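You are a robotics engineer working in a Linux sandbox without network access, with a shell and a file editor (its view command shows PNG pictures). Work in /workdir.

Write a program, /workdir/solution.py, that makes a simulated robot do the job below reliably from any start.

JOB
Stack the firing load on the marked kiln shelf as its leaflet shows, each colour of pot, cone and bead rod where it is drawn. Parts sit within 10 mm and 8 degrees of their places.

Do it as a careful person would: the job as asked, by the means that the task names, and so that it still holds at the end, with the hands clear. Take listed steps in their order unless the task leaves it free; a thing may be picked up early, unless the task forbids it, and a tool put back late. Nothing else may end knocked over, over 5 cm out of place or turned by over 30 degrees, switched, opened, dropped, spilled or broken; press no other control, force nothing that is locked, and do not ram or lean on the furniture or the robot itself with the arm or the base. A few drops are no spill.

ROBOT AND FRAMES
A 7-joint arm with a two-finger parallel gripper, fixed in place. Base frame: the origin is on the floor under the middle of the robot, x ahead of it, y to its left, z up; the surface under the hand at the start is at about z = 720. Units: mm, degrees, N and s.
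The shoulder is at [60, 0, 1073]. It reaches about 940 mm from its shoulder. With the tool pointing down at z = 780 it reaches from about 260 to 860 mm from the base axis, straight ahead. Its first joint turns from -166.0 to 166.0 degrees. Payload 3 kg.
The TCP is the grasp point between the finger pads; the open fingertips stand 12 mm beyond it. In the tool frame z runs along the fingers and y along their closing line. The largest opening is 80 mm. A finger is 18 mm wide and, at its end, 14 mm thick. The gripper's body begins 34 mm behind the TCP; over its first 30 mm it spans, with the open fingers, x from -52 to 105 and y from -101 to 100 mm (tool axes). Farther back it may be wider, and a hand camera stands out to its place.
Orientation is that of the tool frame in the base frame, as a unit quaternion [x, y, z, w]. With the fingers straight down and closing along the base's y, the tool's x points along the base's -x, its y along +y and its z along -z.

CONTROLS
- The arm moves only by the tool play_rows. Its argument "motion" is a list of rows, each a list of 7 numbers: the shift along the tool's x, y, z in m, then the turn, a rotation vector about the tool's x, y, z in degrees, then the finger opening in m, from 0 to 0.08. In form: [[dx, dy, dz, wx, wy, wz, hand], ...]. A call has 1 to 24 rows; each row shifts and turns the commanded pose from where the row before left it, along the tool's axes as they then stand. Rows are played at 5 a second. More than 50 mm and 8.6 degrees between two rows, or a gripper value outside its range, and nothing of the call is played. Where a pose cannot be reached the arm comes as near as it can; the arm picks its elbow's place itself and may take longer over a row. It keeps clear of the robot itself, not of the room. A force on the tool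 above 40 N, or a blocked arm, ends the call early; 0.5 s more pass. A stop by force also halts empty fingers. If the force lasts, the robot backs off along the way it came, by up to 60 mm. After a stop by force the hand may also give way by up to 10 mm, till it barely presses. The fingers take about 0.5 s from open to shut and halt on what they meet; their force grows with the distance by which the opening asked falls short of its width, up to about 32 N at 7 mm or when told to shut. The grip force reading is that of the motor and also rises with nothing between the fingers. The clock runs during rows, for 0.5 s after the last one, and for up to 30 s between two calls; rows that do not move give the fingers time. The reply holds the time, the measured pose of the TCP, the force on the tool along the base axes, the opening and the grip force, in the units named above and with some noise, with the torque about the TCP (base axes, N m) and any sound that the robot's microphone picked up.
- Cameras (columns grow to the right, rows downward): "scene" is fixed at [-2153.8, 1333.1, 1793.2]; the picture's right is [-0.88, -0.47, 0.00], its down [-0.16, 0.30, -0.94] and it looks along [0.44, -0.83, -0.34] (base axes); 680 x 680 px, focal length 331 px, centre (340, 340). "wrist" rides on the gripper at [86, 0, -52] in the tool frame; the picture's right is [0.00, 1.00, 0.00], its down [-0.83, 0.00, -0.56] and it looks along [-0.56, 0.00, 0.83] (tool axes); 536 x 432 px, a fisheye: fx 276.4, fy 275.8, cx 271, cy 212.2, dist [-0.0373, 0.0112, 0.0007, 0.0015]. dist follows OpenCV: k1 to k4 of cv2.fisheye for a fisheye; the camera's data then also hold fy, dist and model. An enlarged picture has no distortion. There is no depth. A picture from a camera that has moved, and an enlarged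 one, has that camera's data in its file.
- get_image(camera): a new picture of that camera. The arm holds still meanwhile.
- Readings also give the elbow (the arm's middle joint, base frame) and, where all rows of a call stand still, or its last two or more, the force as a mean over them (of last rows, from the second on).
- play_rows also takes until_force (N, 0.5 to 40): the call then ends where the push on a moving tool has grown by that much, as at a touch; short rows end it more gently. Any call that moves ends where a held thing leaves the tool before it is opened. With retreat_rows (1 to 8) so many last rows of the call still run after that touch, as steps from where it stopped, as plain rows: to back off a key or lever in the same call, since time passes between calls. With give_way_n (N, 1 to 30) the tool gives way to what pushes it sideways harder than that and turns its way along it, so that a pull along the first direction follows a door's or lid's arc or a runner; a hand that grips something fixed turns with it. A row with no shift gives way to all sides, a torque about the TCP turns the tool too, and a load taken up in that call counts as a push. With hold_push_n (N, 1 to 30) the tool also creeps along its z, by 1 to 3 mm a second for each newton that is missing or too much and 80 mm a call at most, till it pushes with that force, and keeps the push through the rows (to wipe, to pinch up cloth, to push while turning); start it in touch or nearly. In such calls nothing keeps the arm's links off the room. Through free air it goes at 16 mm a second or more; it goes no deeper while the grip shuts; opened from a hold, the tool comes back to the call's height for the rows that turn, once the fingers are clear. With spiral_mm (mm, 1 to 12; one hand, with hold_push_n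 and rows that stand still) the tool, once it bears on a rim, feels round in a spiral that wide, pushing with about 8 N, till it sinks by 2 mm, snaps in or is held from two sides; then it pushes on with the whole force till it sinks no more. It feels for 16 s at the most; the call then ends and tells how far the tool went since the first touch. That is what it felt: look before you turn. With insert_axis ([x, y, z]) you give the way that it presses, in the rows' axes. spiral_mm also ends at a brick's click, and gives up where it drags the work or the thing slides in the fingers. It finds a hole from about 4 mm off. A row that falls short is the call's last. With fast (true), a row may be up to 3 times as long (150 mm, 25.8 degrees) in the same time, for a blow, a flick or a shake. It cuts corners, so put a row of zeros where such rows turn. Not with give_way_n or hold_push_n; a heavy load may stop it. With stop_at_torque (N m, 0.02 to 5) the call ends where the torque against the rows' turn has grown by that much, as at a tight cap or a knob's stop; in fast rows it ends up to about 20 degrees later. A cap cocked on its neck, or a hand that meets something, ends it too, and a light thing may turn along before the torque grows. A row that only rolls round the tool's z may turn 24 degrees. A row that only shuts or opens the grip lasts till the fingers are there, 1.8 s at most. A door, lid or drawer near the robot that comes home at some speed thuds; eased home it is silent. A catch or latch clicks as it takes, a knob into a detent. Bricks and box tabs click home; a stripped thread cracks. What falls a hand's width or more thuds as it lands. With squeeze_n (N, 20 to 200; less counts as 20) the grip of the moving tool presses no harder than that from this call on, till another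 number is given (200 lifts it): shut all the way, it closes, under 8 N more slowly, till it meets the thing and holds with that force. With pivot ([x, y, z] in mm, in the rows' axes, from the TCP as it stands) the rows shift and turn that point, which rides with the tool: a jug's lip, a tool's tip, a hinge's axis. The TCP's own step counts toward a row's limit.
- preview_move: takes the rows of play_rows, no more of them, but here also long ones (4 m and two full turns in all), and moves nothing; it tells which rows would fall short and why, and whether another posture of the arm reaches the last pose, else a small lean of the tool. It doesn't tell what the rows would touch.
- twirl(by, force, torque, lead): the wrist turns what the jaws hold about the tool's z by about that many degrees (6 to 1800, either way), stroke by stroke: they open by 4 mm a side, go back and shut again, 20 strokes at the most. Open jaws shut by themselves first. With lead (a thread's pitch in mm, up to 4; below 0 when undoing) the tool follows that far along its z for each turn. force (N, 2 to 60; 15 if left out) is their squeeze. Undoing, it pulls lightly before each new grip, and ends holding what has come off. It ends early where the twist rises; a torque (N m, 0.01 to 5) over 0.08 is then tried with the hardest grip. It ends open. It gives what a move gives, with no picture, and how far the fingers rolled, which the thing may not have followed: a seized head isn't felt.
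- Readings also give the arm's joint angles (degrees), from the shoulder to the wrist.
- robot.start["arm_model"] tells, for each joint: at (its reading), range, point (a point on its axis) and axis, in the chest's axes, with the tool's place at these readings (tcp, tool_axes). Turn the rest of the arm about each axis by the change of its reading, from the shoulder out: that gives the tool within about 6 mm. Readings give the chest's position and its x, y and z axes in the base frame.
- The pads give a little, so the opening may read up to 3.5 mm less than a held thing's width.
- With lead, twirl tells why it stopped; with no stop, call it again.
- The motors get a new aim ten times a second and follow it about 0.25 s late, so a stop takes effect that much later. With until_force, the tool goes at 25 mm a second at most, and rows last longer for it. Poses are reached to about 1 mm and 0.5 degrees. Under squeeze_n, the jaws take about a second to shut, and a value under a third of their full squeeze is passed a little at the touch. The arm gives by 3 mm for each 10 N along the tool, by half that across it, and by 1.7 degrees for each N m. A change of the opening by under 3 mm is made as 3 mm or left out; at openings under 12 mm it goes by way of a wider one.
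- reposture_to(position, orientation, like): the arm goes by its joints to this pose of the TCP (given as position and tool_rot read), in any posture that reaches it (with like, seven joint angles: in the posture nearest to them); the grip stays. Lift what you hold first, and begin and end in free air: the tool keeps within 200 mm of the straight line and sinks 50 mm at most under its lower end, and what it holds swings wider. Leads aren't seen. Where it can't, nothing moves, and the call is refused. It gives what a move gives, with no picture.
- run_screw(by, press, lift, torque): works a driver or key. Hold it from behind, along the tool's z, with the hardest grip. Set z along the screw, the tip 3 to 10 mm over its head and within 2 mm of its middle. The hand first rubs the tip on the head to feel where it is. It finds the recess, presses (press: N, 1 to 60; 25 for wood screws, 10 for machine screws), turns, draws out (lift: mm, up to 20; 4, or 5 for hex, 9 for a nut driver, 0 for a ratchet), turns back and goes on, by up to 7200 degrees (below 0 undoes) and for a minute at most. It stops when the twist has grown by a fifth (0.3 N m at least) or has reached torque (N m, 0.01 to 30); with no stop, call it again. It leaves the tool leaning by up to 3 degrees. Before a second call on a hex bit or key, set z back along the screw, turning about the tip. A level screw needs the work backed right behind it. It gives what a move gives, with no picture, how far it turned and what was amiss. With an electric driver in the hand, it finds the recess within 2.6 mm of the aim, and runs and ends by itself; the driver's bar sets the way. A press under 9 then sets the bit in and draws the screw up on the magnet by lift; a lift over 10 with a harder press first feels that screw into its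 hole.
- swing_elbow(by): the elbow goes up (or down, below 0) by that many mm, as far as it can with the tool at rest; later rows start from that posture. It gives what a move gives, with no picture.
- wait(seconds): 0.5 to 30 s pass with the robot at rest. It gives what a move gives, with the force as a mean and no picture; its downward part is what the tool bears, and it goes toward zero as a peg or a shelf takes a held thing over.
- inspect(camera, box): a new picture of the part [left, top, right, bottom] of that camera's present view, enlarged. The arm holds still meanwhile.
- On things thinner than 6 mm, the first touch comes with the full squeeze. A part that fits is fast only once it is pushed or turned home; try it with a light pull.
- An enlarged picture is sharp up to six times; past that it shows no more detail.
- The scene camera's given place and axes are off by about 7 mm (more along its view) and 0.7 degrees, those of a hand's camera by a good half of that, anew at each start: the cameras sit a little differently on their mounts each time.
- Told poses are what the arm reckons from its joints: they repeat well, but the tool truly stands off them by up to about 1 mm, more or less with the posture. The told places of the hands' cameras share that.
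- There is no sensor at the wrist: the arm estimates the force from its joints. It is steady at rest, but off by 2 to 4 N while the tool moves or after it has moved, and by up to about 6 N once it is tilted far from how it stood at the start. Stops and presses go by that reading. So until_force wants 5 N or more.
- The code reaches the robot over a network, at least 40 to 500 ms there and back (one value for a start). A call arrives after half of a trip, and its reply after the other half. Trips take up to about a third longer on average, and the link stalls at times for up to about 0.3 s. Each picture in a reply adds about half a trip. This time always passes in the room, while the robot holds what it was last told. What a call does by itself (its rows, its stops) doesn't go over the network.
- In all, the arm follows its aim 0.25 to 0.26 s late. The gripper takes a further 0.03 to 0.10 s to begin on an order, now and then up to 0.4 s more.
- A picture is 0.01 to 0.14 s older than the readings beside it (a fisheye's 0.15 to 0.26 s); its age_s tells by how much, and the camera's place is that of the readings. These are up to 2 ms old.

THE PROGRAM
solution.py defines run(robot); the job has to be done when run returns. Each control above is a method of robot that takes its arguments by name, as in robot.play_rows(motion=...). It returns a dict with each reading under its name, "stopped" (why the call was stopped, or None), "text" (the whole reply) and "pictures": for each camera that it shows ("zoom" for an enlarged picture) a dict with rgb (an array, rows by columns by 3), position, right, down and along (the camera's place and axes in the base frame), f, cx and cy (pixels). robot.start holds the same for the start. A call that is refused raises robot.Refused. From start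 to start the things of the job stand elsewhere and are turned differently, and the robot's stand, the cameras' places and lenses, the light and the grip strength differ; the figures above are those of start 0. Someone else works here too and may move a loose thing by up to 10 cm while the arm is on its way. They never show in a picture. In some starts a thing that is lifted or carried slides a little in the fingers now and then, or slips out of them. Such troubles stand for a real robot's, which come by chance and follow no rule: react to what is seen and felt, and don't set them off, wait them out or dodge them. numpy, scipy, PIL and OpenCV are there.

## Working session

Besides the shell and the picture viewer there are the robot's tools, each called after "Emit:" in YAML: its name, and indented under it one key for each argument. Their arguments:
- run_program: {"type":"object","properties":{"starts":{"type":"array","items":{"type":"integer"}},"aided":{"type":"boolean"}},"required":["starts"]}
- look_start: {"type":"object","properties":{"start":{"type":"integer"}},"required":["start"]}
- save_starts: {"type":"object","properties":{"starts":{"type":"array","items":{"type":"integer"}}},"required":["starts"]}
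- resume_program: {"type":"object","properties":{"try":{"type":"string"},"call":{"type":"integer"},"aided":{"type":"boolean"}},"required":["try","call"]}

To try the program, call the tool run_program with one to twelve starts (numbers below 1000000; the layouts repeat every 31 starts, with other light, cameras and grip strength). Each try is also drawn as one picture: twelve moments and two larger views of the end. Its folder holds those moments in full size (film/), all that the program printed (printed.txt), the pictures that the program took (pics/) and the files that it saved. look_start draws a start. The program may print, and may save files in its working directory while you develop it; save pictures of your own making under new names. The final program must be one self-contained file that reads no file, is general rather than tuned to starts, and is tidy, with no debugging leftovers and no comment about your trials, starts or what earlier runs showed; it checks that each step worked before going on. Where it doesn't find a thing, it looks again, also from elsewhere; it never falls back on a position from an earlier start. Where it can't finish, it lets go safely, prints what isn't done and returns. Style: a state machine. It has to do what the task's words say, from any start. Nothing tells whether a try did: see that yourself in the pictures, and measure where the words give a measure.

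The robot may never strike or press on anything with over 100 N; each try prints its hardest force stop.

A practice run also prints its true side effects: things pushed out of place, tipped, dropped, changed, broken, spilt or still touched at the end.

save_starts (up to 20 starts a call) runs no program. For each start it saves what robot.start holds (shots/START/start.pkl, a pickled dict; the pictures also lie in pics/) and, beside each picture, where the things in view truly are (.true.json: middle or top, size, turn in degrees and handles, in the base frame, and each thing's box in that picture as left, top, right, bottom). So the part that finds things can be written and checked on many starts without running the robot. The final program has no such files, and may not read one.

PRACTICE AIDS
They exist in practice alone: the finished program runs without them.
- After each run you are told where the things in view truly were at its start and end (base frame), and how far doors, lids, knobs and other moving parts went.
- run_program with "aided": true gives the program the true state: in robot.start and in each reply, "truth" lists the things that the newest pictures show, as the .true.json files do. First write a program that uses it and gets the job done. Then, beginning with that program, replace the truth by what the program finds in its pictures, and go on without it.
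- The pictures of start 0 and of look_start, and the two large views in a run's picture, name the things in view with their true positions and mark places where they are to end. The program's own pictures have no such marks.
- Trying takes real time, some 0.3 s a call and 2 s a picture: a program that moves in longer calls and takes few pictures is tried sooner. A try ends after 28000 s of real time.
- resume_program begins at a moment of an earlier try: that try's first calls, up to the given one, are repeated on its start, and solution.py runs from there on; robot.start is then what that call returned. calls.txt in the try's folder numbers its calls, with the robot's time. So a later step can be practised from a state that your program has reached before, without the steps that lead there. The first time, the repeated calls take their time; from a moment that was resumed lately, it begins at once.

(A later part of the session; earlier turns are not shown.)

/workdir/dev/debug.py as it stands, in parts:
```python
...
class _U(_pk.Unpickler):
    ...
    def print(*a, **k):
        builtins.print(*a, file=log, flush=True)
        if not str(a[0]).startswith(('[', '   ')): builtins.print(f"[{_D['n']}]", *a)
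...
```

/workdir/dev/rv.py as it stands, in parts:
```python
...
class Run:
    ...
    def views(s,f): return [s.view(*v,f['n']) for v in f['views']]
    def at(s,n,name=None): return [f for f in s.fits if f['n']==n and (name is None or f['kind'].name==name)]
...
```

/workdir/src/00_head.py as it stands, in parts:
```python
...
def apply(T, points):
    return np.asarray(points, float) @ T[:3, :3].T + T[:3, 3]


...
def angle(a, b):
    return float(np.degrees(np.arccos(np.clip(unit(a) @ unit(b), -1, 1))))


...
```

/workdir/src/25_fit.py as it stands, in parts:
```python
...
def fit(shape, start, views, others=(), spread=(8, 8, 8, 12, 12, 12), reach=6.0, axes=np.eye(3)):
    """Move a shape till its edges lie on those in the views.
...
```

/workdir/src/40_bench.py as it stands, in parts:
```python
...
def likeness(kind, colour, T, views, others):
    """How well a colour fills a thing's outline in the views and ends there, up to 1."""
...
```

Emit:
run_program:
  starts: [3,10,11,12,13,14,15,33,38,40,66,101]
  aided: true

```text
start 3: the program ran to its end; ended at 647 s after 455 calls; force stops 0; side effects: none; picture: runs/015_start3/film.png
truly, at the start (base frame, mm): kiln stilt middle [525.0, -60.0, 737.0], turned -129.0 degrees; little pink pot middle [812.0, 107.0, 749.0], turned 26.0 degrees; kiln stilt middle [714.0, 21.0, 737.0], turned -45.0 degrees; little blue pot middle [834.0, 21.0, 749.0], turned -45.0 degrees; kiln stilt middle [785.0, -85.0, 737.0], turned 147.0 degrees; little green pot middle [663.0, 103.0, 749.0], turned -169.0 degrees; tall kiln post middle [187.0, 439.0, 755.0], turned 19.0 degrees; tall kiln post middle [227.0, 522.0, 732.0], turned -131.0 degrees; tall kiln post middle [380.0, 141.0, 765.0],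 turned -92.0 degrees; plain kiln shelf middle [378.0, 400.0, 774.0], turned -45.0 degrees; cone holder middle [420.0, 81.0, 738.0], turned -133.0 degrees; red witness cone middle [338.0, 246.0, 759.0], turned -45.0 degrees; yellow witness cone middle [341.0, 193.0, 759.0], turned -45.0 degrees; grey witness cone middle [295.0, 203.0, 759.0], turned -45.0 degrees; bead rack middle [569.0, 7.0, 751.0], turned 131.0 degrees; orange bead rod middle [693.0, -92.0, 750.0], turned -45.0 degrees
truly, at the end (base frame, mm): kiln stilt middle [609.0, 191.0, 746.0], turned -135.0 degrees; little pink pot middle [521.0, 179.0, 773.0], turned 27.0 degrees; kiln stilt middle [533.0, 268.0, 746.0], turned -45.0 degrees; little blue pot middle [532.0, 268.0, 773.0], turned -11.0 degrees; kiln stilt middle [521.0, 180.0, 746.0], turned 135.0 degrees; little green pot middle [609.0, 192.0, 773.0], turned -164.0 degrees; tall kiln post middle [550.0, 112.0, 774.0], turned -45.0 degrees; tall kiln post middle [227.0, 522.0, 732.0], turned -131.0 degrees; tall kiln post middle [598.0, 257.0, 774.0], turned -135.0 degrees; plain kiln shelf middle [378.0, 400.0, 774.0], turned -45.0 degrees; cone holder middle [420.0, 81.0, 738.0], turned -133.0 degrees; red witness cone middle [338.0, 246.0, 759.0], turned -45.0 degrees; yellow witness cone middle [341.0, 193.0, 759.0], turned -45.0 degrees; grey witness cone middle [295.0, 203.0, 759.0], turned -45.0 degrees; bead rack middle [569.0, 7.0, 751.0], turned 131.0 degrees; orange bead rod middle [693.0, -92.0, 750.0], turned -45.0 degrees
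[294] pick: there is no clear way to the part
[320] pick: there is no clear way to the part
[346] pick: there is no clear way to the part
[372] pick: there is no clear way to the part
[398] pick: there is no clear way to the part
[424] pick: there is no clear way to the part
[450] pick: there is no clear way to the part
[455] Not done: tan post (left), white shelf (on the posts), tan rack (back), clay holder (front), red cone (left), yellow cone (middle), grey cone (right), orange rod (front), purple rod (back).
[455] calls 455 pics 107 real 695 clock 647.1

start 10: the program ran to its end; ended at 922 s after 638 calls; force stops 0; side effects: none; picture: runs/015_start10/film.png
truly, at the start (base frame, mm): kiln stilt middle [606.0, 298.0, 737.0], turned 142.0 degrees; little pink pot middle [833.0, 229.0, 739.0], turned -100.0 degrees; kiln stilt middle [597.0, 150.0, 737.0], turned -110.0 degrees; little blue pot middle [808.0, 89.0, 744.0], turned -28.0 degrees; kiln stilt middle [720.0, 74.0, 737.0], turned 69.0 degrees; little green pot middle [654.0, 196.0, 749.0], turned -83.0 degrees; tall kiln post middle [90.0, 485.0, 765.0], turned 113.0 degrees; tall kiln post middle [133.0, 448.0, 765.0], turned 59.0 degrees; tall kiln post middle [295.0, 296.0, 765.0], turned 74.0 degrees; plain kiln shelf middle [307.0, 541.0, 774.0], turned -45.0 degrees; cone holder middle [352.0, 238.0, 738.0], turned 100.0 degrees; red witness cone middle [267.0, 387.0, 759.0], turned -45.0 degrees; yellow witness cone middle [270.0, 334.0, 759.0], turned -45.0 degrees; grey witness cone middle [225.0, 345.0, 759.0], turned -45.0 degrees; bead rack middle [448.0, 132.0, 751.0], turned -163.0 degrees; orange bead rod middle [622.0, 50.0, 750.0], turned -45.0 degrees
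truly, at the end (base frame, mm): little blue pot middle [461.0, 409.0, 773.0], turned 92.0 degrees; tall kiln post middle [380.0, 350.0, 774.0], turned 135.0 degrees; plain kiln shelf middle [477.0, 349.0, 813.0], turned -45.0 degrees; cone holder middle [443.0, 315.0, 826.0], turned 135.0 degrees; red witness cone middle [419.0, 336.0, 851.0], turned -45.0 degrees; yellow witness cone middle [441.0, 314.0, 851.0], turned -45.0 degrees; grey witness cone middle [464.0, 291.0, 851.0], turned -45.0 degrees; bead rack middle [503.0, 375.0, 839.0], turned -45.0 degrees; orange bead rod middle [491.0, 364.0, 854.0], turned -45.0 degrees; purple bead rod middle [513.0, 387.0, 854.0], turned -45.0 degrees; marked kiln shelf middle [477.0, 350.0, 734.0], turned -45.0 degrees; kiln board middle [445.0, 318.0, 745.0], turned -45.0 degrees; firing load leaflet middle [654.0, 573.0, 853.0], turned -38.0 degrees
[638] The load is stacked as the leaflet shows.
[638] calls 638 pics 127 real 988 clock 921.8

start 11: the program ran to its end; ended at 981 s after 656 calls; force stops 0; side effects: none; picture: runs/015_start11/film.png
truly, at the start (base frame, mm): kiln stilt middle [547.0, 186.0, 737.0], turned 172.0 degrees; little pink pot middle [804.0, 258.0, 739.0], turned 175.0 degrees; kiln stilt middle [639.0, 198.0, 737.0], turned -157.0 degrees; little blue pot middle [809.0, 86.0, 744.0], turned -88.0 degrees; kiln stilt middle [707.0, 139.0, 737.0], turned 121.0 degrees; little green pot middle [629.0, 309.0, 749.0], turned 23.0 degrees; tall kiln post middle [140.0, 416.0, 765.0], turned -115.0 degrees; tall kiln post middle [81.0, 543.0, 755.0], turned 21.0 degrees; tall kiln post middle [292.0, 296.0, 765.0], turned 57.0 degrees; plain kiln shelf middle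 [308.0, 541.0, 774.0], turned -45.0 degrees; cone holder middle [378.0, 200.0, 738.0], turned 15.0 degrees; red witness cone middle [267.0, 387.0, 759.0], turned -45.0 degrees; yellow witness cone middle [271.0, 334.0, 759.0], turned -45.0 degrees; grey witness cone middle [225.0, 345.0, 759.0], turned -45.0 degrees; bead rack middle [473.0, 87.0, 751.0], turned 21.0 degrees; orange bead rod middle [622.0, 49.0, 750.0], turned -45.0 degrees
truly, at the end (base frame, mm): little pink pot middle [450.0, 322.0, 773.0], turned -136.0 degrees; kiln stilt middle [451.0, 321.0, 746.0], turned 134.0 degrees; little green pot middle [538.0, 334.0, 773.0], turned 29.0 degrees; tall kiln post middle [480.0, 254.0, 774.0], turned 135.0 degrees; tall kiln post middle [381.0, 350.0, 774.0], turned 45.0 degrees; plain kiln shelf middle [479.0, 348.0, 813.0], turned -45.0 degrees; cone holder middle [444.0, 314.0, 826.0], turned 135.0 degrees; red witness cone middle [421.0, 335.0, 851.0], turned -45.0 degrees; yellow witness cone middle [442.0, 313.0, 851.0], turned -45.0 degrees; grey witness cone middle [465.0, 291.0, 851.0], turned -46.0 degrees; bead rack middle [504.0, 374.0, 839.0], turned 135.0 degrees; orange bead rod middle [492.0, 364.0, 854.0], turned -45.0 degrees; purple bead rod middle [514.0, 387.0, 854.0], turned -45.0 degrees; marked kiln shelf middle [477.0, 350.0, 734.0], turned -45.0 degrees; kiln board middle [445.0, 318.0, 745.0], turned -45.0 degrees; firing load leaflet middle [626.0, 582.0, 853.0], turned -40.0 degrees
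[58] pick: the clay stilt has moved
[322] verify: the tan post is not where it was last seen
[656] The load is stacked as the leaflet shows.
[656] calls 656 pics 136 real 1021 clock 981.3

start 12: the program ran to its end; ended at 868 s after 593 calls; force stops 0; side effects: none; picture: runs/015_start12/film.png
truly, at the start (base frame, mm): kiln stilt middle [648.0, -355.0, 737.0], turned -108.0 degrees; little pink pot middle [747.0, -361.0, 749.0], turned 87.0 degrees; kiln stilt middle [418.0, -417.0, 735.0], turned 96.0 degrees; little blue pot middle [704.0, -463.0, 749.0], turned -114.0 degrees; kiln stilt middle [630.0, -462.0, 737.0], turned -150.0 degrees; little green pot middle [414.0, -338.0, 746.0], turned 114.0 degrees; tall kiln post middle [560.0, 332.0, 755.0], turned -164.0 degrees; tall kiln post middle [528.0, 191.0, 765.0], turned -63.0 degrees; tall kiln post middle [542.0, 41.0, 765.0], turned 40.0 degrees; plain kiln shelf middle [650.0, 165.0, 774.0], turned -90.0 degrees; cone holder middle [414.0, -91.0, 734.0], turned -88.0 degrees; red witness cone middle [513.0, 85.0, 759.0], turned -90.0 degrees; yellow witness cone middle [478.0, 45.0, 759.0], turned -90.0 degrees; grey witness cone middle [453.0, 85.0, 759.0], turned -90.0 degrees; bead rack middle [500.0, -255.0, 751.0], turned -90.0 degrees; orange bead rod middle [525.0, -405.0, 750.0], turned -90.0 degrees
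truly, at the end (base frame, mm): little pink pot middle [596.0, -89.0, 773.0], turned 105.0 degrees; tall kiln post middle [569.0, -21.0, 774.0], turned 90.0 degrees; plain kiln shelf middle [635.0, -91.0, 813.0], turned -90.0 degrees; cone holder middle [586.0, -91.0, 826.0], turned 90.0 degrees; red witness cone middle [584.0, -59.0, 851.0], turned -90.0 degrees; yellow witness cone middle [584.0, -91.0, 851.0], turned -90.0 degrees; grey witness cone middle [583.0, -123.0, 851.0], turned -90.0 degrees; bead rack middle [671.0, -89.0, 839.0], turned -90.0 degrees; orange bead rod middle [655.0, -90.0, 854.0], turned -90.0 degrees; purple bead rod middle [687.0, -89.0, 854.0], turned -90.0 degrees; marked kiln shelf middle [635.0, -90.0, 734.0], turned -90.0 degrees; kiln board middle [590.0, -90.0, 745.0], turned -90.0 degrees; firing load leaflet middle [882.0, -8.0, 853.0], turned -86.0 degrees
[593] The load is stacked as the leaflet shows.
[593] calls 593 pics 116 real 905 clock 867.8

start 13: the program ran to its end; ended at 639 s after 396 calls; force stops 0; side effects: none; picture: runs/015_start13/film.png
truly, at the start (base frame, mm): kiln stilt middle [619.0, 115.0, 737.0], turned -79.0 degrees; little pink pot middle [819.0, 153.0, 749.0], turned -90.0 degrees; kiln stilt middle [714.0, 92.0, 737.0], turned -45.0 degrees; little blue pot middle [836.0, -11.0, 747.0], turned 116.0 degrees; kiln stilt middle [752.0, 13.0, 737.0], turned 54.0 degrees; little green pot middle [728.0, 247.0, 749.0], turned -141.0 degrees; tall kiln post middle [153.0, 435.0, 765.0], turned 138.0 degrees; tall kiln post middle [196.0, 567.0, 732.0], turned -135.0 degrees; tall kiln post middle [416.0, 341.0, 765.0], turned 47.0 degrees; plain kiln shelf middle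 [378.0, 470.0, 774.0], turned -45.0 degrees; cone holder middle [412.0, 134.0, 738.0], turned -51.0 degrees; red witness cone middle [338.0, 317.0, 759.0], turned -45.0 degrees; yellow witness cone middle [341.0, 264.0, 759.0], turned -45.0 degrees; grey witness cone middle [295.0, 274.0, 759.0], turned -45.0 degrees; bead rack middle [569.0, 67.0, 751.0], turned -45.0 degrees; orange bead rod middle [693.0, -21.0, 750.0], turned -45.0 degrees
truly, at the end (base frame, mm): little pink pot middle [519.0, 252.0, 773.0], turned -68.0 degrees; kiln stilt middle [520.0, 251.0, 746.0], turned 137.0 degrees; tall kiln post middle [546.0, 183.0, 774.0], turned 45.0 degrees; tall kiln post middle [451.0, 277.0, 774.0], turned 135.0 degrees; plain kiln shelf middle [549.0, 280.0, 813.0], turned -45.0 degrees; cone holder middle [412.0, 134.0, 738.0], turned -51.0 degrees; red witness cone middle [338.0, 317.0, 759.0], turned -45.0 degrees; yellow witness cone middle [341.0, 264.0, 759.0], turned -45.0 degrees; grey witness cone middle [295.0, 274.0, 759.0], turned -45.0 degrees; bead rack middle [569.0, 67.0, 751.0], turned -45.0 degrees; orange bead rod middle [693.0, -21.0, 750.0], turned -45.0 degrees; purple bead rod middle [658.0, -56.0, 750.0], turned -45.0 degrees; marked kiln shelf middle [548.0, 279.0, 734.0], turned -45.0 degrees; kiln board middle [516.0, 248.0, 745.0], turned -45.0 degrees
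[393] The plain shelf lies where the fingers cannot get under it.
[396] Not done: tan rack (back), clay holder (front), red cone (left), yellow cone (middle), grey cone (right), orange rod (front), purple rod (back).
[396] calls 396 pics 78 real 702 clock 639.0

start 14: the program ran to its end; ended at 1099 s after 620 calls; force stops 0; side effects: none; picture: runs/015_start14/film.png
truly, at the start (base frame, mm): kiln stilt middle [531.0, 213.0, 737.0], turned -103.0 degrees; little pink pot middle [783.0, 200.0, 739.0], turned -22.0 degrees; kiln stilt middle [607.0, 148.0, 737.0], turned 50.0 degrees; little blue pot middle [776.0, 53.0, 744.0], turned 85.0 degrees; kiln stilt middle [668.0, 67.0, 737.0], turned -45.0 degrees; little green pot middle [612.0, 283.0, 749.0], turned -67.0 degrees; tall kiln post middle [76.0, 563.0, 755.0], turned -171.0 degrees; tall kiln post middle [177.0, 591.0, 765.0], turned -84.0 degrees; tall kiln post middle [142.0, 377.0, 765.0], turned 149.0 degrees; plain kiln shelf middle [272.0, 506.0, 774.0], turned -45.0 degrees; cone holder middle [380.0, 134.0, 738.0], turned -32.0 degrees; red witness cone middle [232.0, 352.0, 759.0], turned -45.0 degrees; yellow witness cone middle [235.0, 299.0, 759.0], turned -45.0 degrees; grey witness cone middle [189.0, 309.0, 759.0], turned -45.0 degrees; bead rack middle [443.0, 38.0, 751.0], turned 40.0 degrees; orange bead rod middle [587.0, 14.0, 750.0], turned -45.0 degrees
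truly, at the end (base frame, mm): plain kiln shelf middle [440.0, 316.0, 813.0], turned -45.0 degrees; cone holder middle [406.0, 281.0, 826.0], turned 135.0 degrees; red witness cone middle [382.0, 302.0, 851.0], turned -45.0 degrees; yellow witness cone middle [404.0, 280.0, 851.0], turned -45.0 degrees; grey witness cone middle [427.0, 257.0, 851.0], turned -45.0 degrees; bead rack middle [468.0, 341.0, 839.0], turned 135.0 degrees; orange bead rod middle [456.0, 330.0, 854.0], turned -45.0 degrees; purple bead rod middle [478.0, 353.0, 854.0], turned 135.0 degrees; marked kiln shelf middle [442.0, 315.0, 734.0], turned -45.0 degrees; kiln board middle [410.0, 283.0, 745.0], turned -45.0 degrees; firing load leaflet middle [618.0, 513.0, 853.0], turned -41.0 degrees
[620] The load is stacked as the leaflet shows.
[620] calls 620 pics 120 real 1062 clock 1098.5

start 15: the program ran to its end; ended at 888 s after 610 calls; force stops 0; side effects: none; picture: runs/015_start15/film.png
truly, at the start (base frame, mm): kiln stilt middle [624.0, 192.0, 737.0], turned 114.0 degrees; little pink pot middle [805.0, 176.0, 739.0], turned -100.0 degrees; kiln stilt middle [570.0, -131.0, 733.0], turned -38.0 degrees; little blue pot middle [739.0, 12.0, 749.0], turned 163.0 degrees; kiln stilt middle [675.0, 95.0, 737.0], turned 144.0 degrees; little green pot middle [445.0, -7.0, 745.0], turned -82.0 degrees; tall kiln post middle [179.0, 390.0, 765.0], turned -23.0 degrees; tall kiln post middle [164.0, 502.0, 765.0], turned 18.0 degrees; tall kiln post middle [363.0, 333.0, 765.0], turned 138.0 degrees; plain kiln shelf middle [308.0, 470.0, 774.0], turned -45.0 degrees; cone holder middle [392.0, 119.0, 738.0], turned 89.0 degrees; red witness cone middle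 [267.0, 317.0, 759.0], turned -45.0 degrees; yellow witness cone middle [271.0, 263.0, 759.0], turned -45.0 degrees; grey witness cone middle [225.0, 274.0, 759.0], turned -45.0 degrees; bead rack middle [540.0, 109.0, 751.0], turned -151.0 degrees; orange bead rod middle [622.0, -21.0, 750.0], turned -45.0 degrees
truly, at the end (base frame, mm): kiln stilt middle [461.0, 340.0, 746.0], turned 135.0 degrees; little blue pot middle [461.0, 340.0, 773.0], turned -148.0 degrees; tall kiln post middle [381.0, 279.0, 774.0], turned -45.0 degrees; plain kiln shelf middle [475.0, 280.0, 813.0], turned -44.0 degrees; cone holder middle [443.0, 245.0, 826.0], turned 135.0 degrees; red witness cone middle [419.0, 267.0, 851.0], turned -45.0 degrees; yellow witness cone middle [441.0, 244.0, 851.0], turned -45.0 degrees; grey witness cone middle [463.0, 222.0, 851.0], turned -44.0 degrees; bead rack middle [503.0, 305.0, 839.0], turned 135.0 degrees; orange bead rod middle [490.0, 295.0, 854.0], turned 135.0 degrees; purple bead rod middle [513.0, 318.0, 854.0], turned 135.0 degrees; marked kiln shelf middle [477.0, 280.0, 734.0], turned -45.0 degrees; kiln board middle [446.0, 248.0, 745.0], turned -45.0 degrees; firing load leaflet middle [652.0, 477.0, 853.0], turned -50.0 degrees
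[610] The load is stacked as the leaflet shows.
[610] calls 610 pics 120 real 921 clock 888.4

start 33: the program ran to its end; ended at 1033 s after 622 calls; force stops 0; side effects: none; picture: runs/015_start33/film.png
truly, at the start (base frame, mm): kiln stilt middle [639.0, 94.0, 737.0], turned 146.0 degrees; little pink pot middle [739.0, 117.0, 749.0], turned -45.0 degrees; kiln stilt middle [679.0, 33.0, 737.0], turned -170.0 degrees; little blue pot middle [830.0, 11.0, 749.0], turned -135.0 degrees; kiln stilt middle [733.0, -39.0, 737.0], turned -155.0 degrees; little green pot middle [667.0, 153.0, 749.0], turned 40.0 degrees; tall kiln post middle [176.0, 436.0, 765.0], turned 117.0 degrees; tall kiln post middle [43.0, 430.0, 732.0], turned 41.0 degrees; tall kiln post middle [216.0, 287.0, 765.0], turned -140.0 degrees; plain kiln shelf middle [343.0, 435.0, 774.0], turned -45.0 degrees; cone holder middle [446.0, 18.0, 738.0], turned 137.0 degrees; red witness cone middle [302.0, 281.0, 759.0], turned -45.0 degrees; yellow witness cone middle [306.0, 228.0, 759.0], turned -45.0 degrees; grey witness cone middle [260.0, 239.0, 759.0], turned -45.0 degrees; bead rack middle [556.0, 52.0, 751.0], turned -66.0 degrees; orange bead rod middle [658.0, -57.0, 750.0], turned -45.0 degrees
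truly, at the end (base frame, mm): tall kiln post middle [416.0, 245.0, 774.0], turned -45.0 degrees; plain kiln shelf middle [514.0, 242.0, 813.0], turned -45.0 degrees; cone holder middle [478.0, 210.0, 826.0], turned 135.0 degrees; red witness cone middle [454.0, 231.0, 851.0], turned -45.0 degrees; yellow witness cone middle [477.0, 208.0, 851.0], turned -46.0 degrees; grey witness cone middle [499.0, 186.0, 851.0], turned -44.0 degrees; bead rack middle [538.0, 270.0, 839.0], turned -45.0 degrees; orange bead rod middle [526.0, 259.0, 854.0], turned 135.0 degrees; purple bead rod middle [549.0, 282.0, 854.0], turned 135.0 degrees; marked kiln shelf middle [513.0, 244.0, 734.0], turned -45.0 degrees; kiln board middle [481.0, 212.0, 745.0], turned -45.0 degrees; firing load leaflet middle [670.0, 464.0, 853.0], turned -44.0 degrees
[622] The load is stacked as the leaflet shows.
[622] calls 622 pics 120 real 1033 clock 1032.4

start 38: the program ran to its end; ended at 840 s after 591 calls; force stops 0; side effects: none; picture: runs/015_start38/film.png
truly, at the start (base frame, mm): kiln stilt middle [589.0, -153.0, 733.0], turned 113.0 degrees; little pink pot middle [849.0, 96.0, 745.0], turned 75.0 degrees; kiln stilt middle [624.0, 89.0, 737.0], turned 90.0 degrees; little blue pot middle [805.0, -119.0, 745.0], turned 35.0 degrees; kiln stilt middle [857.0, -11.0, 737.0], turned 68.0 degrees; little green pot middle [714.0, 141.0, 749.0], turned -45.0 degrees; tall kiln post middle [126.0, 420.0, 755.0], turned -44.0 degrees; tall kiln post middle [236.0, 455.0, 765.0], turned 39.0 degrees; tall kiln post middle [150.0, 325.0, 765.0], turned -83.0 degrees; plain kiln shelf middle [378.0, 400.0, 774.0], turned -45.0 degrees; cone holder middle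 [373.0, 95.0, 738.0], turned 142.0 degrees; red witness cone middle [338.0, 246.0, 759.0], turned -45.0 degrees; yellow witness cone middle [341.0, 193.0, 759.0], turned -45.0 degrees; grey witness cone middle [295.0, 203.0, 759.0], turned -45.0 degrees; bead rack middle [519.0, -57.0, 751.0], turned 131.0 degrees; orange bead rod middle [693.0, -92.0, 750.0], turned -45.0 degrees
truly, at the end (base frame, mm): kiln stilt middle [520.0, 180.0, 746.0], turned 136.0 degrees; little pink pot middle [521.0, 180.0, 773.0], turned 101.0 degrees; tall kiln post middle [452.0, 209.0, 774.0], turned -135.0 degrees; tall kiln post middle [549.0, 112.0, 774.0], turned -134.0 degrees; plain kiln shelf middle [547.0, 210.0, 813.0], turned -44.0 degrees; cone holder middle [513.0, 173.0, 826.0], turned 135.0 degrees; red witness cone middle [489.0, 194.0, 851.0], turned -46.0 degrees; yellow witness cone middle [511.0, 172.0, 851.0], turned -45.0 degrees; grey witness cone middle [533.0, 150.0, 851.0], turned -46.0 degrees; bead rack middle [573.0, 232.0, 839.0], turned -45.0 degrees; orange bead rod middle [561.0, 221.0, 854.0], turned 135.0 degrees; purple bead rod middle [584.0, 244.0, 854.0], turned 135.0 degrees; marked kiln shelf middle [548.0, 209.0, 734.0], turned -45.0 degrees; kiln board middle [516.0, 177.0, 745.0], turned -45.0 degrees; firing load leaflet middle [709.0, 436.0, 853.0], turned -47.0 degrees
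[591] The load is stacked as the leaflet shows.
[591] calls 591 pics 115 real 869 clock 839.9

start 40: the program ran to its end; ended at 873 s after 606 calls; force stops 0; side effects: none; picture: runs/015_start40/film.png
truly, at the start (base frame, mm): kiln stilt middle [279.0, 183.0, 737.0], turned 142.0 degrees; little pink pot middle [760.0, 110.0, 749.0], turned -166.0 degrees; kiln stilt middle [546.0, -95.0, 735.0], turned 163.0 degrees; little blue pot middle [756.0, -24.0, 746.0], turned 5.0 degrees; kiln stilt middle [680.0, 52.0, 737.0], turned -51.0 degrees; little green pot middle [603.0, 73.0, 749.0], turned -158.0 degrees; tall kiln post middle [89.0, 530.0, 755.0], turned -63.0 degrees; tall kiln post middle [147.0, 426.0, 765.0], turned 10.0 degrees; tall kiln post middle [174.0, 338.0, 765.0], turned -139.0 degrees; plain kiln shelf middle [308.0, 470.0, 774.0], turned -45.0 degrees; cone holder middle [387.0, 113.0, 738.0], turned 80.0 degrees; red witness cone middle [267.0, 317.0, 759.0], turned -45.0 degrees; yellow witness cone middle [271.0, 263.0, 759.0], turned -45.0 degrees; grey witness cone middle [225.0, 274.0, 759.0], turned -45.0 degrees; bead rack middle [468.0, 18.0, 751.0], turned -126.0 degrees; orange bead rod middle [622.0, -21.0, 750.0], turned -45.0 degrees
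truly, at the end (base frame, mm): little pink pot middle [449.0, 252.0, 773.0], turned -149.0 degrees; little green pot middle [537.0, 263.0, 773.0], turned -130.0 degrees; tall kiln post middle [380.0, 280.0, 774.0], turned -135.0 degrees; tall kiln post middle [477.0, 184.0, 774.0], turned -45.0 degrees; plain kiln shelf middle [481.0, 278.0, 813.0], turned -44.0 degrees; cone holder middle [442.0, 245.0, 826.0], turned 135.0 degrees; red witness cone middle [418.0, 266.0, 851.0], turned -45.0 degrees; yellow witness cone middle [440.0, 243.0, 851.0], turned -45.0 degrees; grey witness cone middle [463.0, 221.0, 851.0], turned -45.0 degrees; bead rack middle [503.0, 304.0, 839.0], turned -45.0 degrees; orange bead rod middle [491.0, 294.0, 854.0], turned 135.0 degrees; purple bead rod middle [513.0, 317.0, 854.0], turned 135.0 degrees; marked kiln shelf middle [477.0, 279.0, 734.0], turned -45.0 degrees; kiln board middle [445.0, 247.0, 745.0], turned -45.0 degrees; firing load leaflet middle [633.0, 466.0, 853.0], turned -45.0 degrees
[606] The load is stacked as the leaflet shows.
[606] calls 606 pics 120 real 917 clock 873.2

start 66: the program ran to its end; ended at 994 s after 600 calls; force stops 0; side effects: none; picture: runs/015_start66/film.png
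truly, at the start (base frame, mm): kiln stilt middle [617.0, 221.0, 737.0], turned 43.0 degrees; little pink pot middle [740.0, 240.0, 749.0], turned -78.0 degrees; kiln stilt middle [602.0, 148.0, 737.0], turned 23.0 degrees; little blue pot middle [798.0, 107.0, 749.0], turned -143.0 degrees; kiln stilt middle [725.0, 71.0, 737.0], turned 163.0 degrees; little green pot middle [644.0, 302.0, 749.0], turned -89.0 degrees; tall kiln post middle [54.0, 543.0, 755.0], turned -35.0 degrees; tall kiln post middle [192.0, 475.0, 765.0], turned 72.0 degrees; tall kiln post middle [185.0, 393.0, 765.0], turned 23.0 degrees; plain kiln shelf middle [308.0, 541.0, 774.0], turned -45.0 degrees; cone holder middle [281.0, 232.0, 735.0], turned 127.0 degrees; red witness cone middle [267.0, 387.0, 759.0], turned -45.0 degrees; yellow witness cone middle [271.0, 334.0, 759.0], turned -45.0 degrees; grey witness cone middle [225.0, 345.0, 759.0], turned -45.0 degrees; bead rack middle [472.0, 102.0, 751.0], turned -105.0 degrees; orange bead rod middle [622.0, 49.0, 750.0], turned -45.0 degrees
truly, at the end (base frame, mm): little blue pot middle [460.0, 411.0, 773.0], turned -100.0 degrees; tall kiln post middle [381.0, 349.0, 774.0], turned -45.0 degrees; plain kiln shelf middle [480.0, 349.0, 813.0], turned -44.0 degrees; cone holder middle [443.0, 315.0, 826.0], turned 135.0 degrees; red witness cone middle [419.0, 335.0, 851.0], turned -45.0 degrees; yellow witness cone middle [441.0, 314.0, 851.0], turned -45.0 degrees; grey witness cone middle [463.0, 291.0, 851.0], turned -45.0 degrees; bead rack middle [502.0, 376.0, 839.0], turned -45.0 degrees; orange bead rod middle [490.0, 365.0, 854.0], turned -45.0 degrees; purple bead rod middle [514.0, 387.0, 854.0], turned -45.0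 degrees; marked kiln shelf middle [477.0, 350.0, 734.0], turned -45.0 degrees; kiln board middle [446.0, 318.0, 745.0], turned -45.0 degrees; firing load leaflet middle [665.0, 539.0, 853.0], turned -47.0 degrees
[600] The load is stacked as the leaflet shows.
[600] calls 600 pics 119 real 1002 clock 993.6

start 101: the program ran to its end; ended at 869 s after 622 calls; force stops 0; side effects: none; picture: runs/015_start101/film.png
truly, at the start (base frame, mm): kiln stilt middle [519.0, 185.0, 737.0], turned 72.0 degrees; little pink pot middle [704.0, 223.0, 749.0], turned -45.0 degrees; kiln stilt middle [636.0, 129.0, 737.0], turned 10.0 degrees; little blue pot middle [744.0, 144.0, 749.0], turned -31.0 degrees; kiln stilt middle [755.0, 46.0, 734.0], turned -95.0 degrees; little green pot middle [573.0, 234.0, 749.0], turned 30.0 degrees; tall kiln post middle [123.0, 468.0, 765.0], turned 24.0 degrees; tall kiln post middle [68.0, 495.0, 765.0], turned -59.0 degrees; tall kiln post middle [163.0, 383.0, 765.0], turned -25.0 degrees; plain kiln shelf middle [308.0, 541.0, 774.0], turned -45.0 degrees; cone holder middle [311.0, 222.0, 738.0], turned -19.0 degrees; red witness cone middle [267.0, 387.0, 759.0], turned -45.0 degrees; yellow witness cone middle [271.0, 334.0, 759.0], turned -45.0 degrees; grey witness cone middle [225.0, 345.0, 759.0], turned -45.0 degrees; bead rack middle [445.0, 97.0, 751.0], turned -61.0 degrees; orange bead rod middle [622.0, 49.0, 750.0], turned -45.0 degrees
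truly, at the end (base frame, mm): little pink pot middle [449.0, 322.0, 773.0], turned -24.0 degrees; kiln stilt middle [538.0, 333.0, 746.0], turned 45.0 degrees; kiln stilt middle [450.0, 321.0, 746.0], turned -45.0 degrees; little green pot middle [538.0, 335.0, 773.0], turned 37.0 degrees; tall kiln post middle [478.0, 254.0, 774.0], turned -44.0 degrees; tall kiln post middle [380.0, 350.0, 774.0], turned -45.0 degrees; plain kiln shelf middle [475.0, 354.0, 813.0], turned -44.0 degrees; cone holder middle [442.0, 316.0, 826.0], turned -45.0 degrees; red witness cone middle [419.0, 337.0, 851.0], turned -46.0 degrees; yellow witness cone middle [441.0, 315.0, 851.0], turned -46.0 degrees; grey witness cone middle [462.0, 292.0, 851.0], turned -46.0 degrees; bead rack middle [502.0, 375.0, 839.0], turned -45.0 degrees; orange bead rod middle [491.0, 364.0, 854.0], turned -45.0 degrees; purple bead rod middle [513.0, 387.0, 854.0], turned -45.0 degrees; marked kiln shelf middle [477.0, 350.0, 734.0], turned -45.0 degrees; kiln board middle [445.0, 318.0, 745.0], turned -45.0 degrees
[118] pick: the clay stilt has moved
[622] The load is stacked as the leaflet shows.
[622] calls 622 pics 125 real 928 clock 869.4
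```

```bash
cd /workdir
sed -n '/lift_shelf/,$p' runs/015_start13/log.txt | cut -c1-200 | head -30; echo; grep -B12 -A14 "not where it was" runs/015_start11/log.txt | cut -c1-250; grep -A8 "\[291\|\[288" runs/015_start3/log.txt | head -12| cut -c1-200; grep -h "slid \[" runs/015*/log.txt | grep -v "slid \[0. 0. 0. 0. 0. 0.\]" | grep -v "o 7\.[0-9]" | head
```

```text
[360 564s] lift_shelf 
[369 589s] lay_shelf 
     shelf slide [-4.6 -0.  -0. ] 0.0
     #387 shelf 1s2v m0.66 [-0.1 -5.9 73.9] t3.6 y-0.0 err [-6.6 -4.9  3.6] true 0 -45.0
[387 623s] locate white shelf (on the posts)
     #393 shelf 1s2v m0.64 [ 0.  -7.  74.6] t4.3 y-0.1 err [-7.3 -5.8  4.3] true 0 -45.0
     #393 shelf 1s2v m0.64 [ 0.  -7.  74.7] t4.2 y-0.1 err [-7.3 -5.8  4.4] true 0 -45.0
[393 634s] plan_shelf 
The plain shelf lies where the fingers cannot get under it.
[393 634s] finish 
Not done: tan rack (back), clay holder (front), red cone (left), yellow cone (middle), grey cone (right), orange rod (front), purple rod (back).
calls 396 pics 78 real 702 clock 639.0

     #292 post 3s2v m0.90 [-285.  -191.7   -9.1] t0.1 y19.6 err [ 1.4 -0.6 -1. ] true 0 -115.0
     cost 0.3 tilts 0 0 roll -31 31 open 41 35 park False
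[292 428s] pick 
     #295 post 1s1v m0.92 [-285.4 -191.6   -9. ] t0.3 y19.8 err [ 1.  -0.3 -0.9] true 0 -115.0
     held 25.0
[304 447s] set_down 
     #306 post 1s1v m0.84 [ 68.8 -68.7  41.7] t2.3 y-90.3 err [ 1.4 -0.7 -0.1] true 0 135.0
     stop 310 stopped in row 7 z 798.2 F [1.0, -0.3, 1.3]
     down dz -1.0 slid [0. 0. 0. 0. 0. 0.] o 25.0
     #316 post 1s1v m0.47 [ 69.  -70.1  -0.1] t0.2 y-89.9 err [-1.1 -2.9 -0.9] true 0 135.0
     #322 post 2s2v m0.51 [ 69.2 -70.1  -0.1] t3.6 y-90.1 err [ 0.4 -1.4 -1. ] true 0 135.0
     #322 post 3s2v m0.50 [ 69.5 -70.1  -0.1] t3.6 y-89.9 err [ 0.4 -1.4 -1. ] true 0 135.0
verify: the tan post is not where it was last seen
[322 469s] recover 
[324 472s] survey 
     found 17 [('shelf', -254, 15, 36), ('rack', 183, -190, 12), ('holder', 36, -176, -1), ('post', -417, -144, 17), ('cone', -175, -120, 23), ('cone', -134, -155, 20), ('cone', -174, -180, 21), ('rod', 315, -111, 12), ('rod', 315, -161, 12)]
[342 495s] locate tan post (left)
     #348 post 2s2v m0.92 [-417.2 -143.4  -19.2] t0.1 y65.4 err [ 0.9 -0.1 -1. ] true 0 21.0
     #348 post 3s2v m0.92 [-417.2 -143.4  -19.2] t0.1 y65.4 err [ 0.9 -0.1 -1. ] true 0 21.0
     cost 0.4 tilts 0 0 roll 22 -43 open 41 35 park False
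[348 513s] pick 
     #351 post 1s1v m0.95 [-417.2 -143.7  -19.1] t0.2 y65.9 err [ 0.7 -0.2 -0.9] true 0 21.0
     held 25.0
[361 533s] set_down 
     #363 post 1s1v m0.96 [-67.7 -67.8  41.3] t0.7 y90.3 err [ 1.4 -0.3 -0.5] true 0 46.0
     stop 367 stopped in row 8 z 798.7 F [0.5, -1.2, 1.2]
     down dz -0.5 slid [0. 0. 0. 0. 0. 0.] o 25.0
[288 383s] locate tan post (left)
     #294 post 1s2v m0.90 [-482.8   -7.1   -6.6] t89.9 y94.1 err [ 0.7 -1.3 -0.7] true 90 -131.0
     #294 post 3s2v m0.90 [-482.8   -7.1   -6.6] t89.9 y94.1 err [ 0.7 -1.3 -0.6] true 90 -131.0
     cost 40.7 tilts 45 45 roll -19 -19 open 41 35 park True
[294 391s] pick 
pick: there is no clear way to the part
[294 391s] recover 
[296 395s] survey 
     found 17 [('shelf', -255, 15, 36), ('rack', 157, -129, 12), ('holder', 0, -181, -1), ('post', -451, -5, -8), ('cone', -175, -120, 21), ('cone', -135, -155, 21), ('cone', -175, -180, 22), ('rod', 
     down dz 1.4 slid [-2.1  0.9  5.4  0.1  1.6 -1.6] o 37.9
     down dz 1.0 slid [ 0.6  0.6 -2.7  0.1 -0.8  0.7] o 25.1
```

```bash
cd /workdir/dev; export OMP_NUM_THREADS=1; COLS=4 SIZE=480 python3 rv.py 015_start13 387 393; cp v.png v1.png; LAB=1 COLS=6 SIZE=320 python3 rv.py 015_start11 316 322; python3 -c "
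import cv2,numpy as np
a,b=cv2.imread('v1.png'),cv2.imread('v.png'); w=max(a.shape[1],b.shape[1]); f=lambda i:np.pad(i,((0,0),(0,w-i.shape[1]),(0,0))); cv2.imwrite('v.png',np.vstack([f(a),f(b)]))"; cd ..; grep -B4 -A3 "slid \[-2.1  0.9  5.4\|slid \[ 0.6  0.6 -2.7" runs/015*/log.txt | cut -c1-200
```

```text
runs/015_start13/log.txt-     held 38.5
runs/015_start13/log.txt-[122 202s] set_down 
runs/015_start13/log.txt-     #124 stilt 1s1v m0.65 [ -2.2 -39.9  35.1] t1.8 y-178.5 err [-0.9 -0.1  0.8] true 0 139.0
runs/015_start13/log.txt-     stop 128 stopped in row 5 z 759.2 F [-1.4, -1.2, 0.5]
runs/015_start13/log.txt:     down dz 1.4 slid [-2.1  0.9  5.4  0.1  1.6 -1.6] o 37.9
runs/015_start13/log.txt-     #134 stilt 1s1v m0.82 [  0.3 -39.9   0.5] t0.1 y-178.0 err [-1.1 -0.1  0.2] true 0 137.0
runs/015_start13/log.txt-[134 216s] locate blue pot (left)
runs/015_start13/log.txt-     #140 pot 5s2v m0.86 [399.6  -1.8  -8.2] t29.2 y-7.2 err [-1.3 -0.  -0.4] true 29 116.0
--
runs/015_start13/log.txt-     held 25.1
runs/015_start13/log.txt-[332 524s] set_down 
runs/015_start13/log.txt-     #334 post 1s1v m0.95 [-70.8 -69.3 111.6] t178.7 y-90.4 err [-1.2  1.2 -0.2] true 0 135.0
runs/015_start13/log.txt-     stop 338 stopped in row 6 z 801.3 F [0.4, -2.8, -0.2]
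runs/015_start13/log.txt:     down dz 1.0 slid [ 0.6  0.6 -2.7  0.1 -0.8  0.7] o 25.1
runs/015_start13/log.txt-     #344 post 1s1v m0.94 [-66.6 -70.   70.1] t179.8 y-89.6 err [-0.8  0.1 -0.7] true 0 135.0
runs/015_start13/log.txt-[344 538s] inspect_load 
runs/015_start13/log.txt-     #354 pot 1s3v m0.83 [-55.1  32.1  15.3] t0.3 y60.4 err [-1.3  0.1 -0.5] true 0 -175.0
```

View /workdir/dev/v.png

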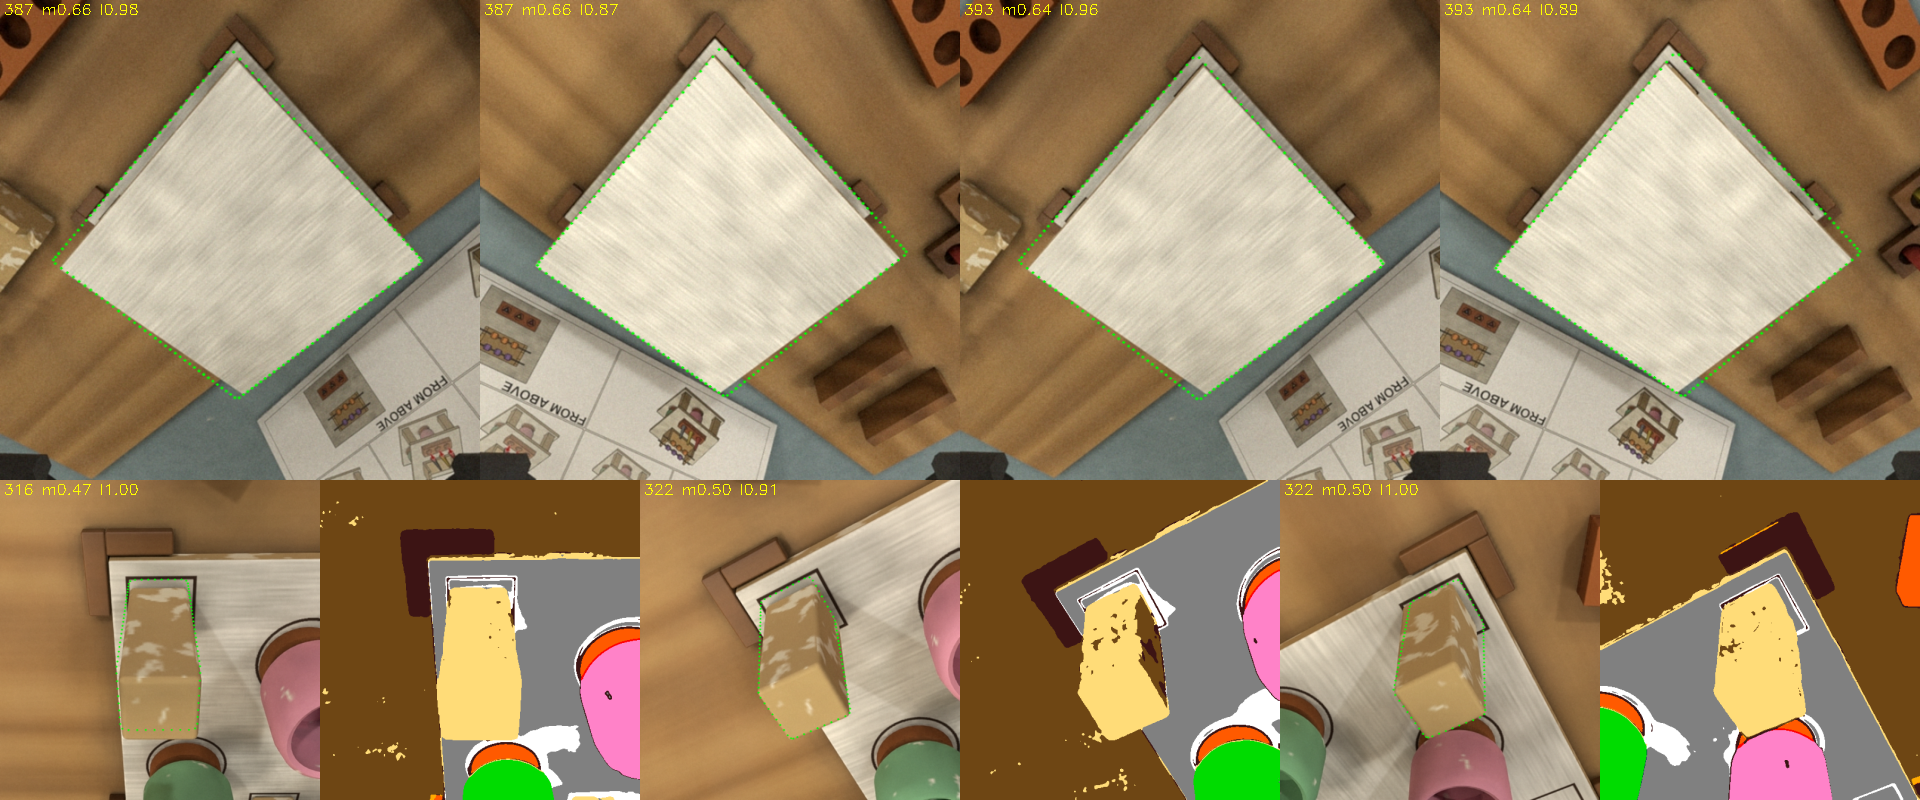

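```bash
cd /workdir/dev; export OMP_NUM_THREADS=1; cat > t_pol.py <<'E'
from rv import *
def err(f,T):
    return np.linalg.norm(apply(T,f['kind'].shape.middle)-f['truth']['centre'])
def mer(f,T,s,V): return s*likeness(f['kind'],f['colour'],T,V,f['others'])
for run,n,i in (('015_start13',387,-1),('015_start13',393,0),('015_start11',316,-1),('015_start11',322,0)):
    r=Run(run); f=r.at(n)[i]; V=r.views(f); print(run,n,f['merit'],f['how'],err(f,f['starts'][0]),err(f,f['T']))
    for reach in (10,5,3,2,1.2):
        for sp in (f['how']['spread'],(4,4,.3,.2,.2,3)):
            t0=time.time(); T,s=fit(f['kind'].shape,f['starts'][0],V,f['others'],sp,reach); print('   ',reach,sp,'m %.2f err %.1f tilt %.1f  %.2fs'%(mer(f,T,s,V),err(f,T),angle(T[:3,2],Z),time.time()-t0))
E
python3 t_pol.py
```

```text
015_start13 387 0.6649837103770445 {'spread': (8, 8, 2, 2, 2, 5), 'reach': 10.0} 2.242123332960652 9.003420868061957
    10 (8, 8, 2, 2, 2, 5) m 0.66 err 9.0 tilt 3.6  0.42s
    10 (4, 4, 0.3, 0.2, 0.2, 3) m 0.65 err 1.4 tilt 0.2  0.04s
    5 (8, 8, 2, 2, 2, 5) m 0.72 err 1.7 tilt 0.2  0.04s
    5 (4, 4, 0.3, 0.2, 0.2, 3) m 0.66 err 1.4 tilt 0.2  0.04s
    3 (8, 8, 2, 2, 2, 5) m 0.72 err 1.7 tilt 0.2  0.04s
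    3 (4, 4, 0.3, 0.2, 0.2, 3) m 0.66 err 1.4 tilt 0.2  0.04s
    2 (8, 8, 2, 2, 2, 5) m 0.72 err 1.7 tilt 0.2  0.04s
    2 (4, 4, 0.3, 0.2, 0.2, 3) m 0.66 err 1.4 tilt 0.2  0.04s
    1.2 (8, 8, 2, 2, 2, 5) m 0.69 err 1.8 tilt 0.5  0.04s
    1.2 (4, 4, 0.3, 0.2, 0.2, 3) m 0.68 err 1.8 tilt 0.4  0.04s
015_start13 393 0.6405200009919767 {'spread': (6, 6, 5, 10, 10, 10)} 9.003420868061957 10.291601354950188
    10 (6, 6, 5, 10, 10, 10) m 0.64 err 10.3 tilt 4.3  0.39s
    10 (4, 4, 0.3, 0.2, 0.2, 3) m 0.63 err 10.3 tilt 4.1  0.04s
    5 (6, 6, 5, 10, 10, 10) m 0.64 err 10.3 tilt 4.3  0.04s
    5 (4, 4, 0.3, 0.2, 0.2, 3) m 0.63 err 10.3 tilt 4.1  0.04s
    3 (6, 6, 5, 10, 10, 10) m 0.64 err 10.3 tilt 4.2  0.04s
    3 (4, 4, 0.3, 0.2, 0.2, 3) m 0.63 err 10.3 tilt 4.1  0.04s
    2 (6, 6, 5, 10, 10, 10) m 0.64 err 10.3 tilt 4.2  0.04s
    2 (4, 4, 0.3, 0.2, 0.2, 3) m 0.63 err 10.3 tilt 4.1  0.04s
    1.2 (6, 6, 5, 10, 10, 10) m 0.64 err 10.3 tilt 4.3  0.04s
    1.2 (4, 4, 0.3, 0.2, 0.2, 3) m 0.63 err 10.3 tilt 4.1  0.04s
015_start11 316 0.46536522565649174 {'spread': (3, 3, 0.5, 0.4, 0.4, 4), 'reach': 5.0} 1.288344464250776 3.262074492475409
    10 (3, 3, 0.5, 0.4, 0.4, 4) m 0.46 err 3.3 tilt 0.2  0.20s
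    10 (4, 4, 0.3, 0.2, 0.2, 3) m 0.92 err 1.5 tilt 0.1  0.02s
    5 (3, 3, 0.5, 0.4, 0.4, 4) m 0.47 err 3.3 tilt 0.2  0.02s
    5 (4, 4, 0.3, 0.2, 0.2, 3) m 0.50 err 3.3 tilt 0.0  0.01s
    3 (3, 3, 0.5, 0.4, 0.4, 4) m 0.93 err 1.4 tilt 0.2  0.02s
    3 (4, 4, 0.3, 0.2, 0.2, 3) m 0.92 err 1.5 tilt 0.1  0.02s
    2 (3, 3, 0.5, 0.4, 0.4, 4) m 0.93 err 1.4 tilt 0.2  0.02s
    2 (4, 4, 0.3, 0.2, 0.2, 3) m 0.92 err 1.5 tilt 0.1  0.02s
    1.2 (3, 3, 0.5, 0.4, 0.4, 4) m 0.93 err 1.4 tilt 0.2  0.02s
    1.2 (4, 4, 0.3, 0.2, 0.2, 3) m 0.92 err 1.5 tilt 0.1  0.02s
015_start11 322 0.5140001361107353 {'spread': (6, 6, 5, 10, 10, 10)} 1.288344464250776 1.714879214315711
    10 (6, 6, 5, 10, 10, 10) m 0.86 err 1.8 tilt 0.1  0.42s
    10 (4, 4, 0.3, 0.2, 0.2, 3) m 0.86 err 1.8 tilt 0.0  0.03s
    5 (6, 6, 5, 10, 10, 10) m 0.51 err 1.8 tilt 3.6  0.03s
    5 (4, 4, 0.3, 0.2, 0.2, 3) m 0.86 err 1.8 tilt 0.0  0.03s
    3 (6, 6, 5, 10, 10, 10) m 0.54 err 1.3 tilt 3.9  0.03s
    3 (4, 4, 0.3, 0.2, 0.2, 3) m 0.87 err 1.8 tilt 0.0  0.03s
    2 (6, 6, 5, 10, 10, 10) m 0.86 err 1.8 tilt 0.1  0.03s
    2 (4, 4, 0.3, 0.2, 0.2, 3) m 0.86 err 1.8 tilt 0.0  0.03s
    1.2 (6, 6, 5, 10, 10, 10) m 0.86 err 1.8 tilt 0.1  0.03s
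    1.2 (4, 4, 0.3, 0.2, 0.2, 3) m 0.86 err 1.8 tilt 0.0  0.03s
```

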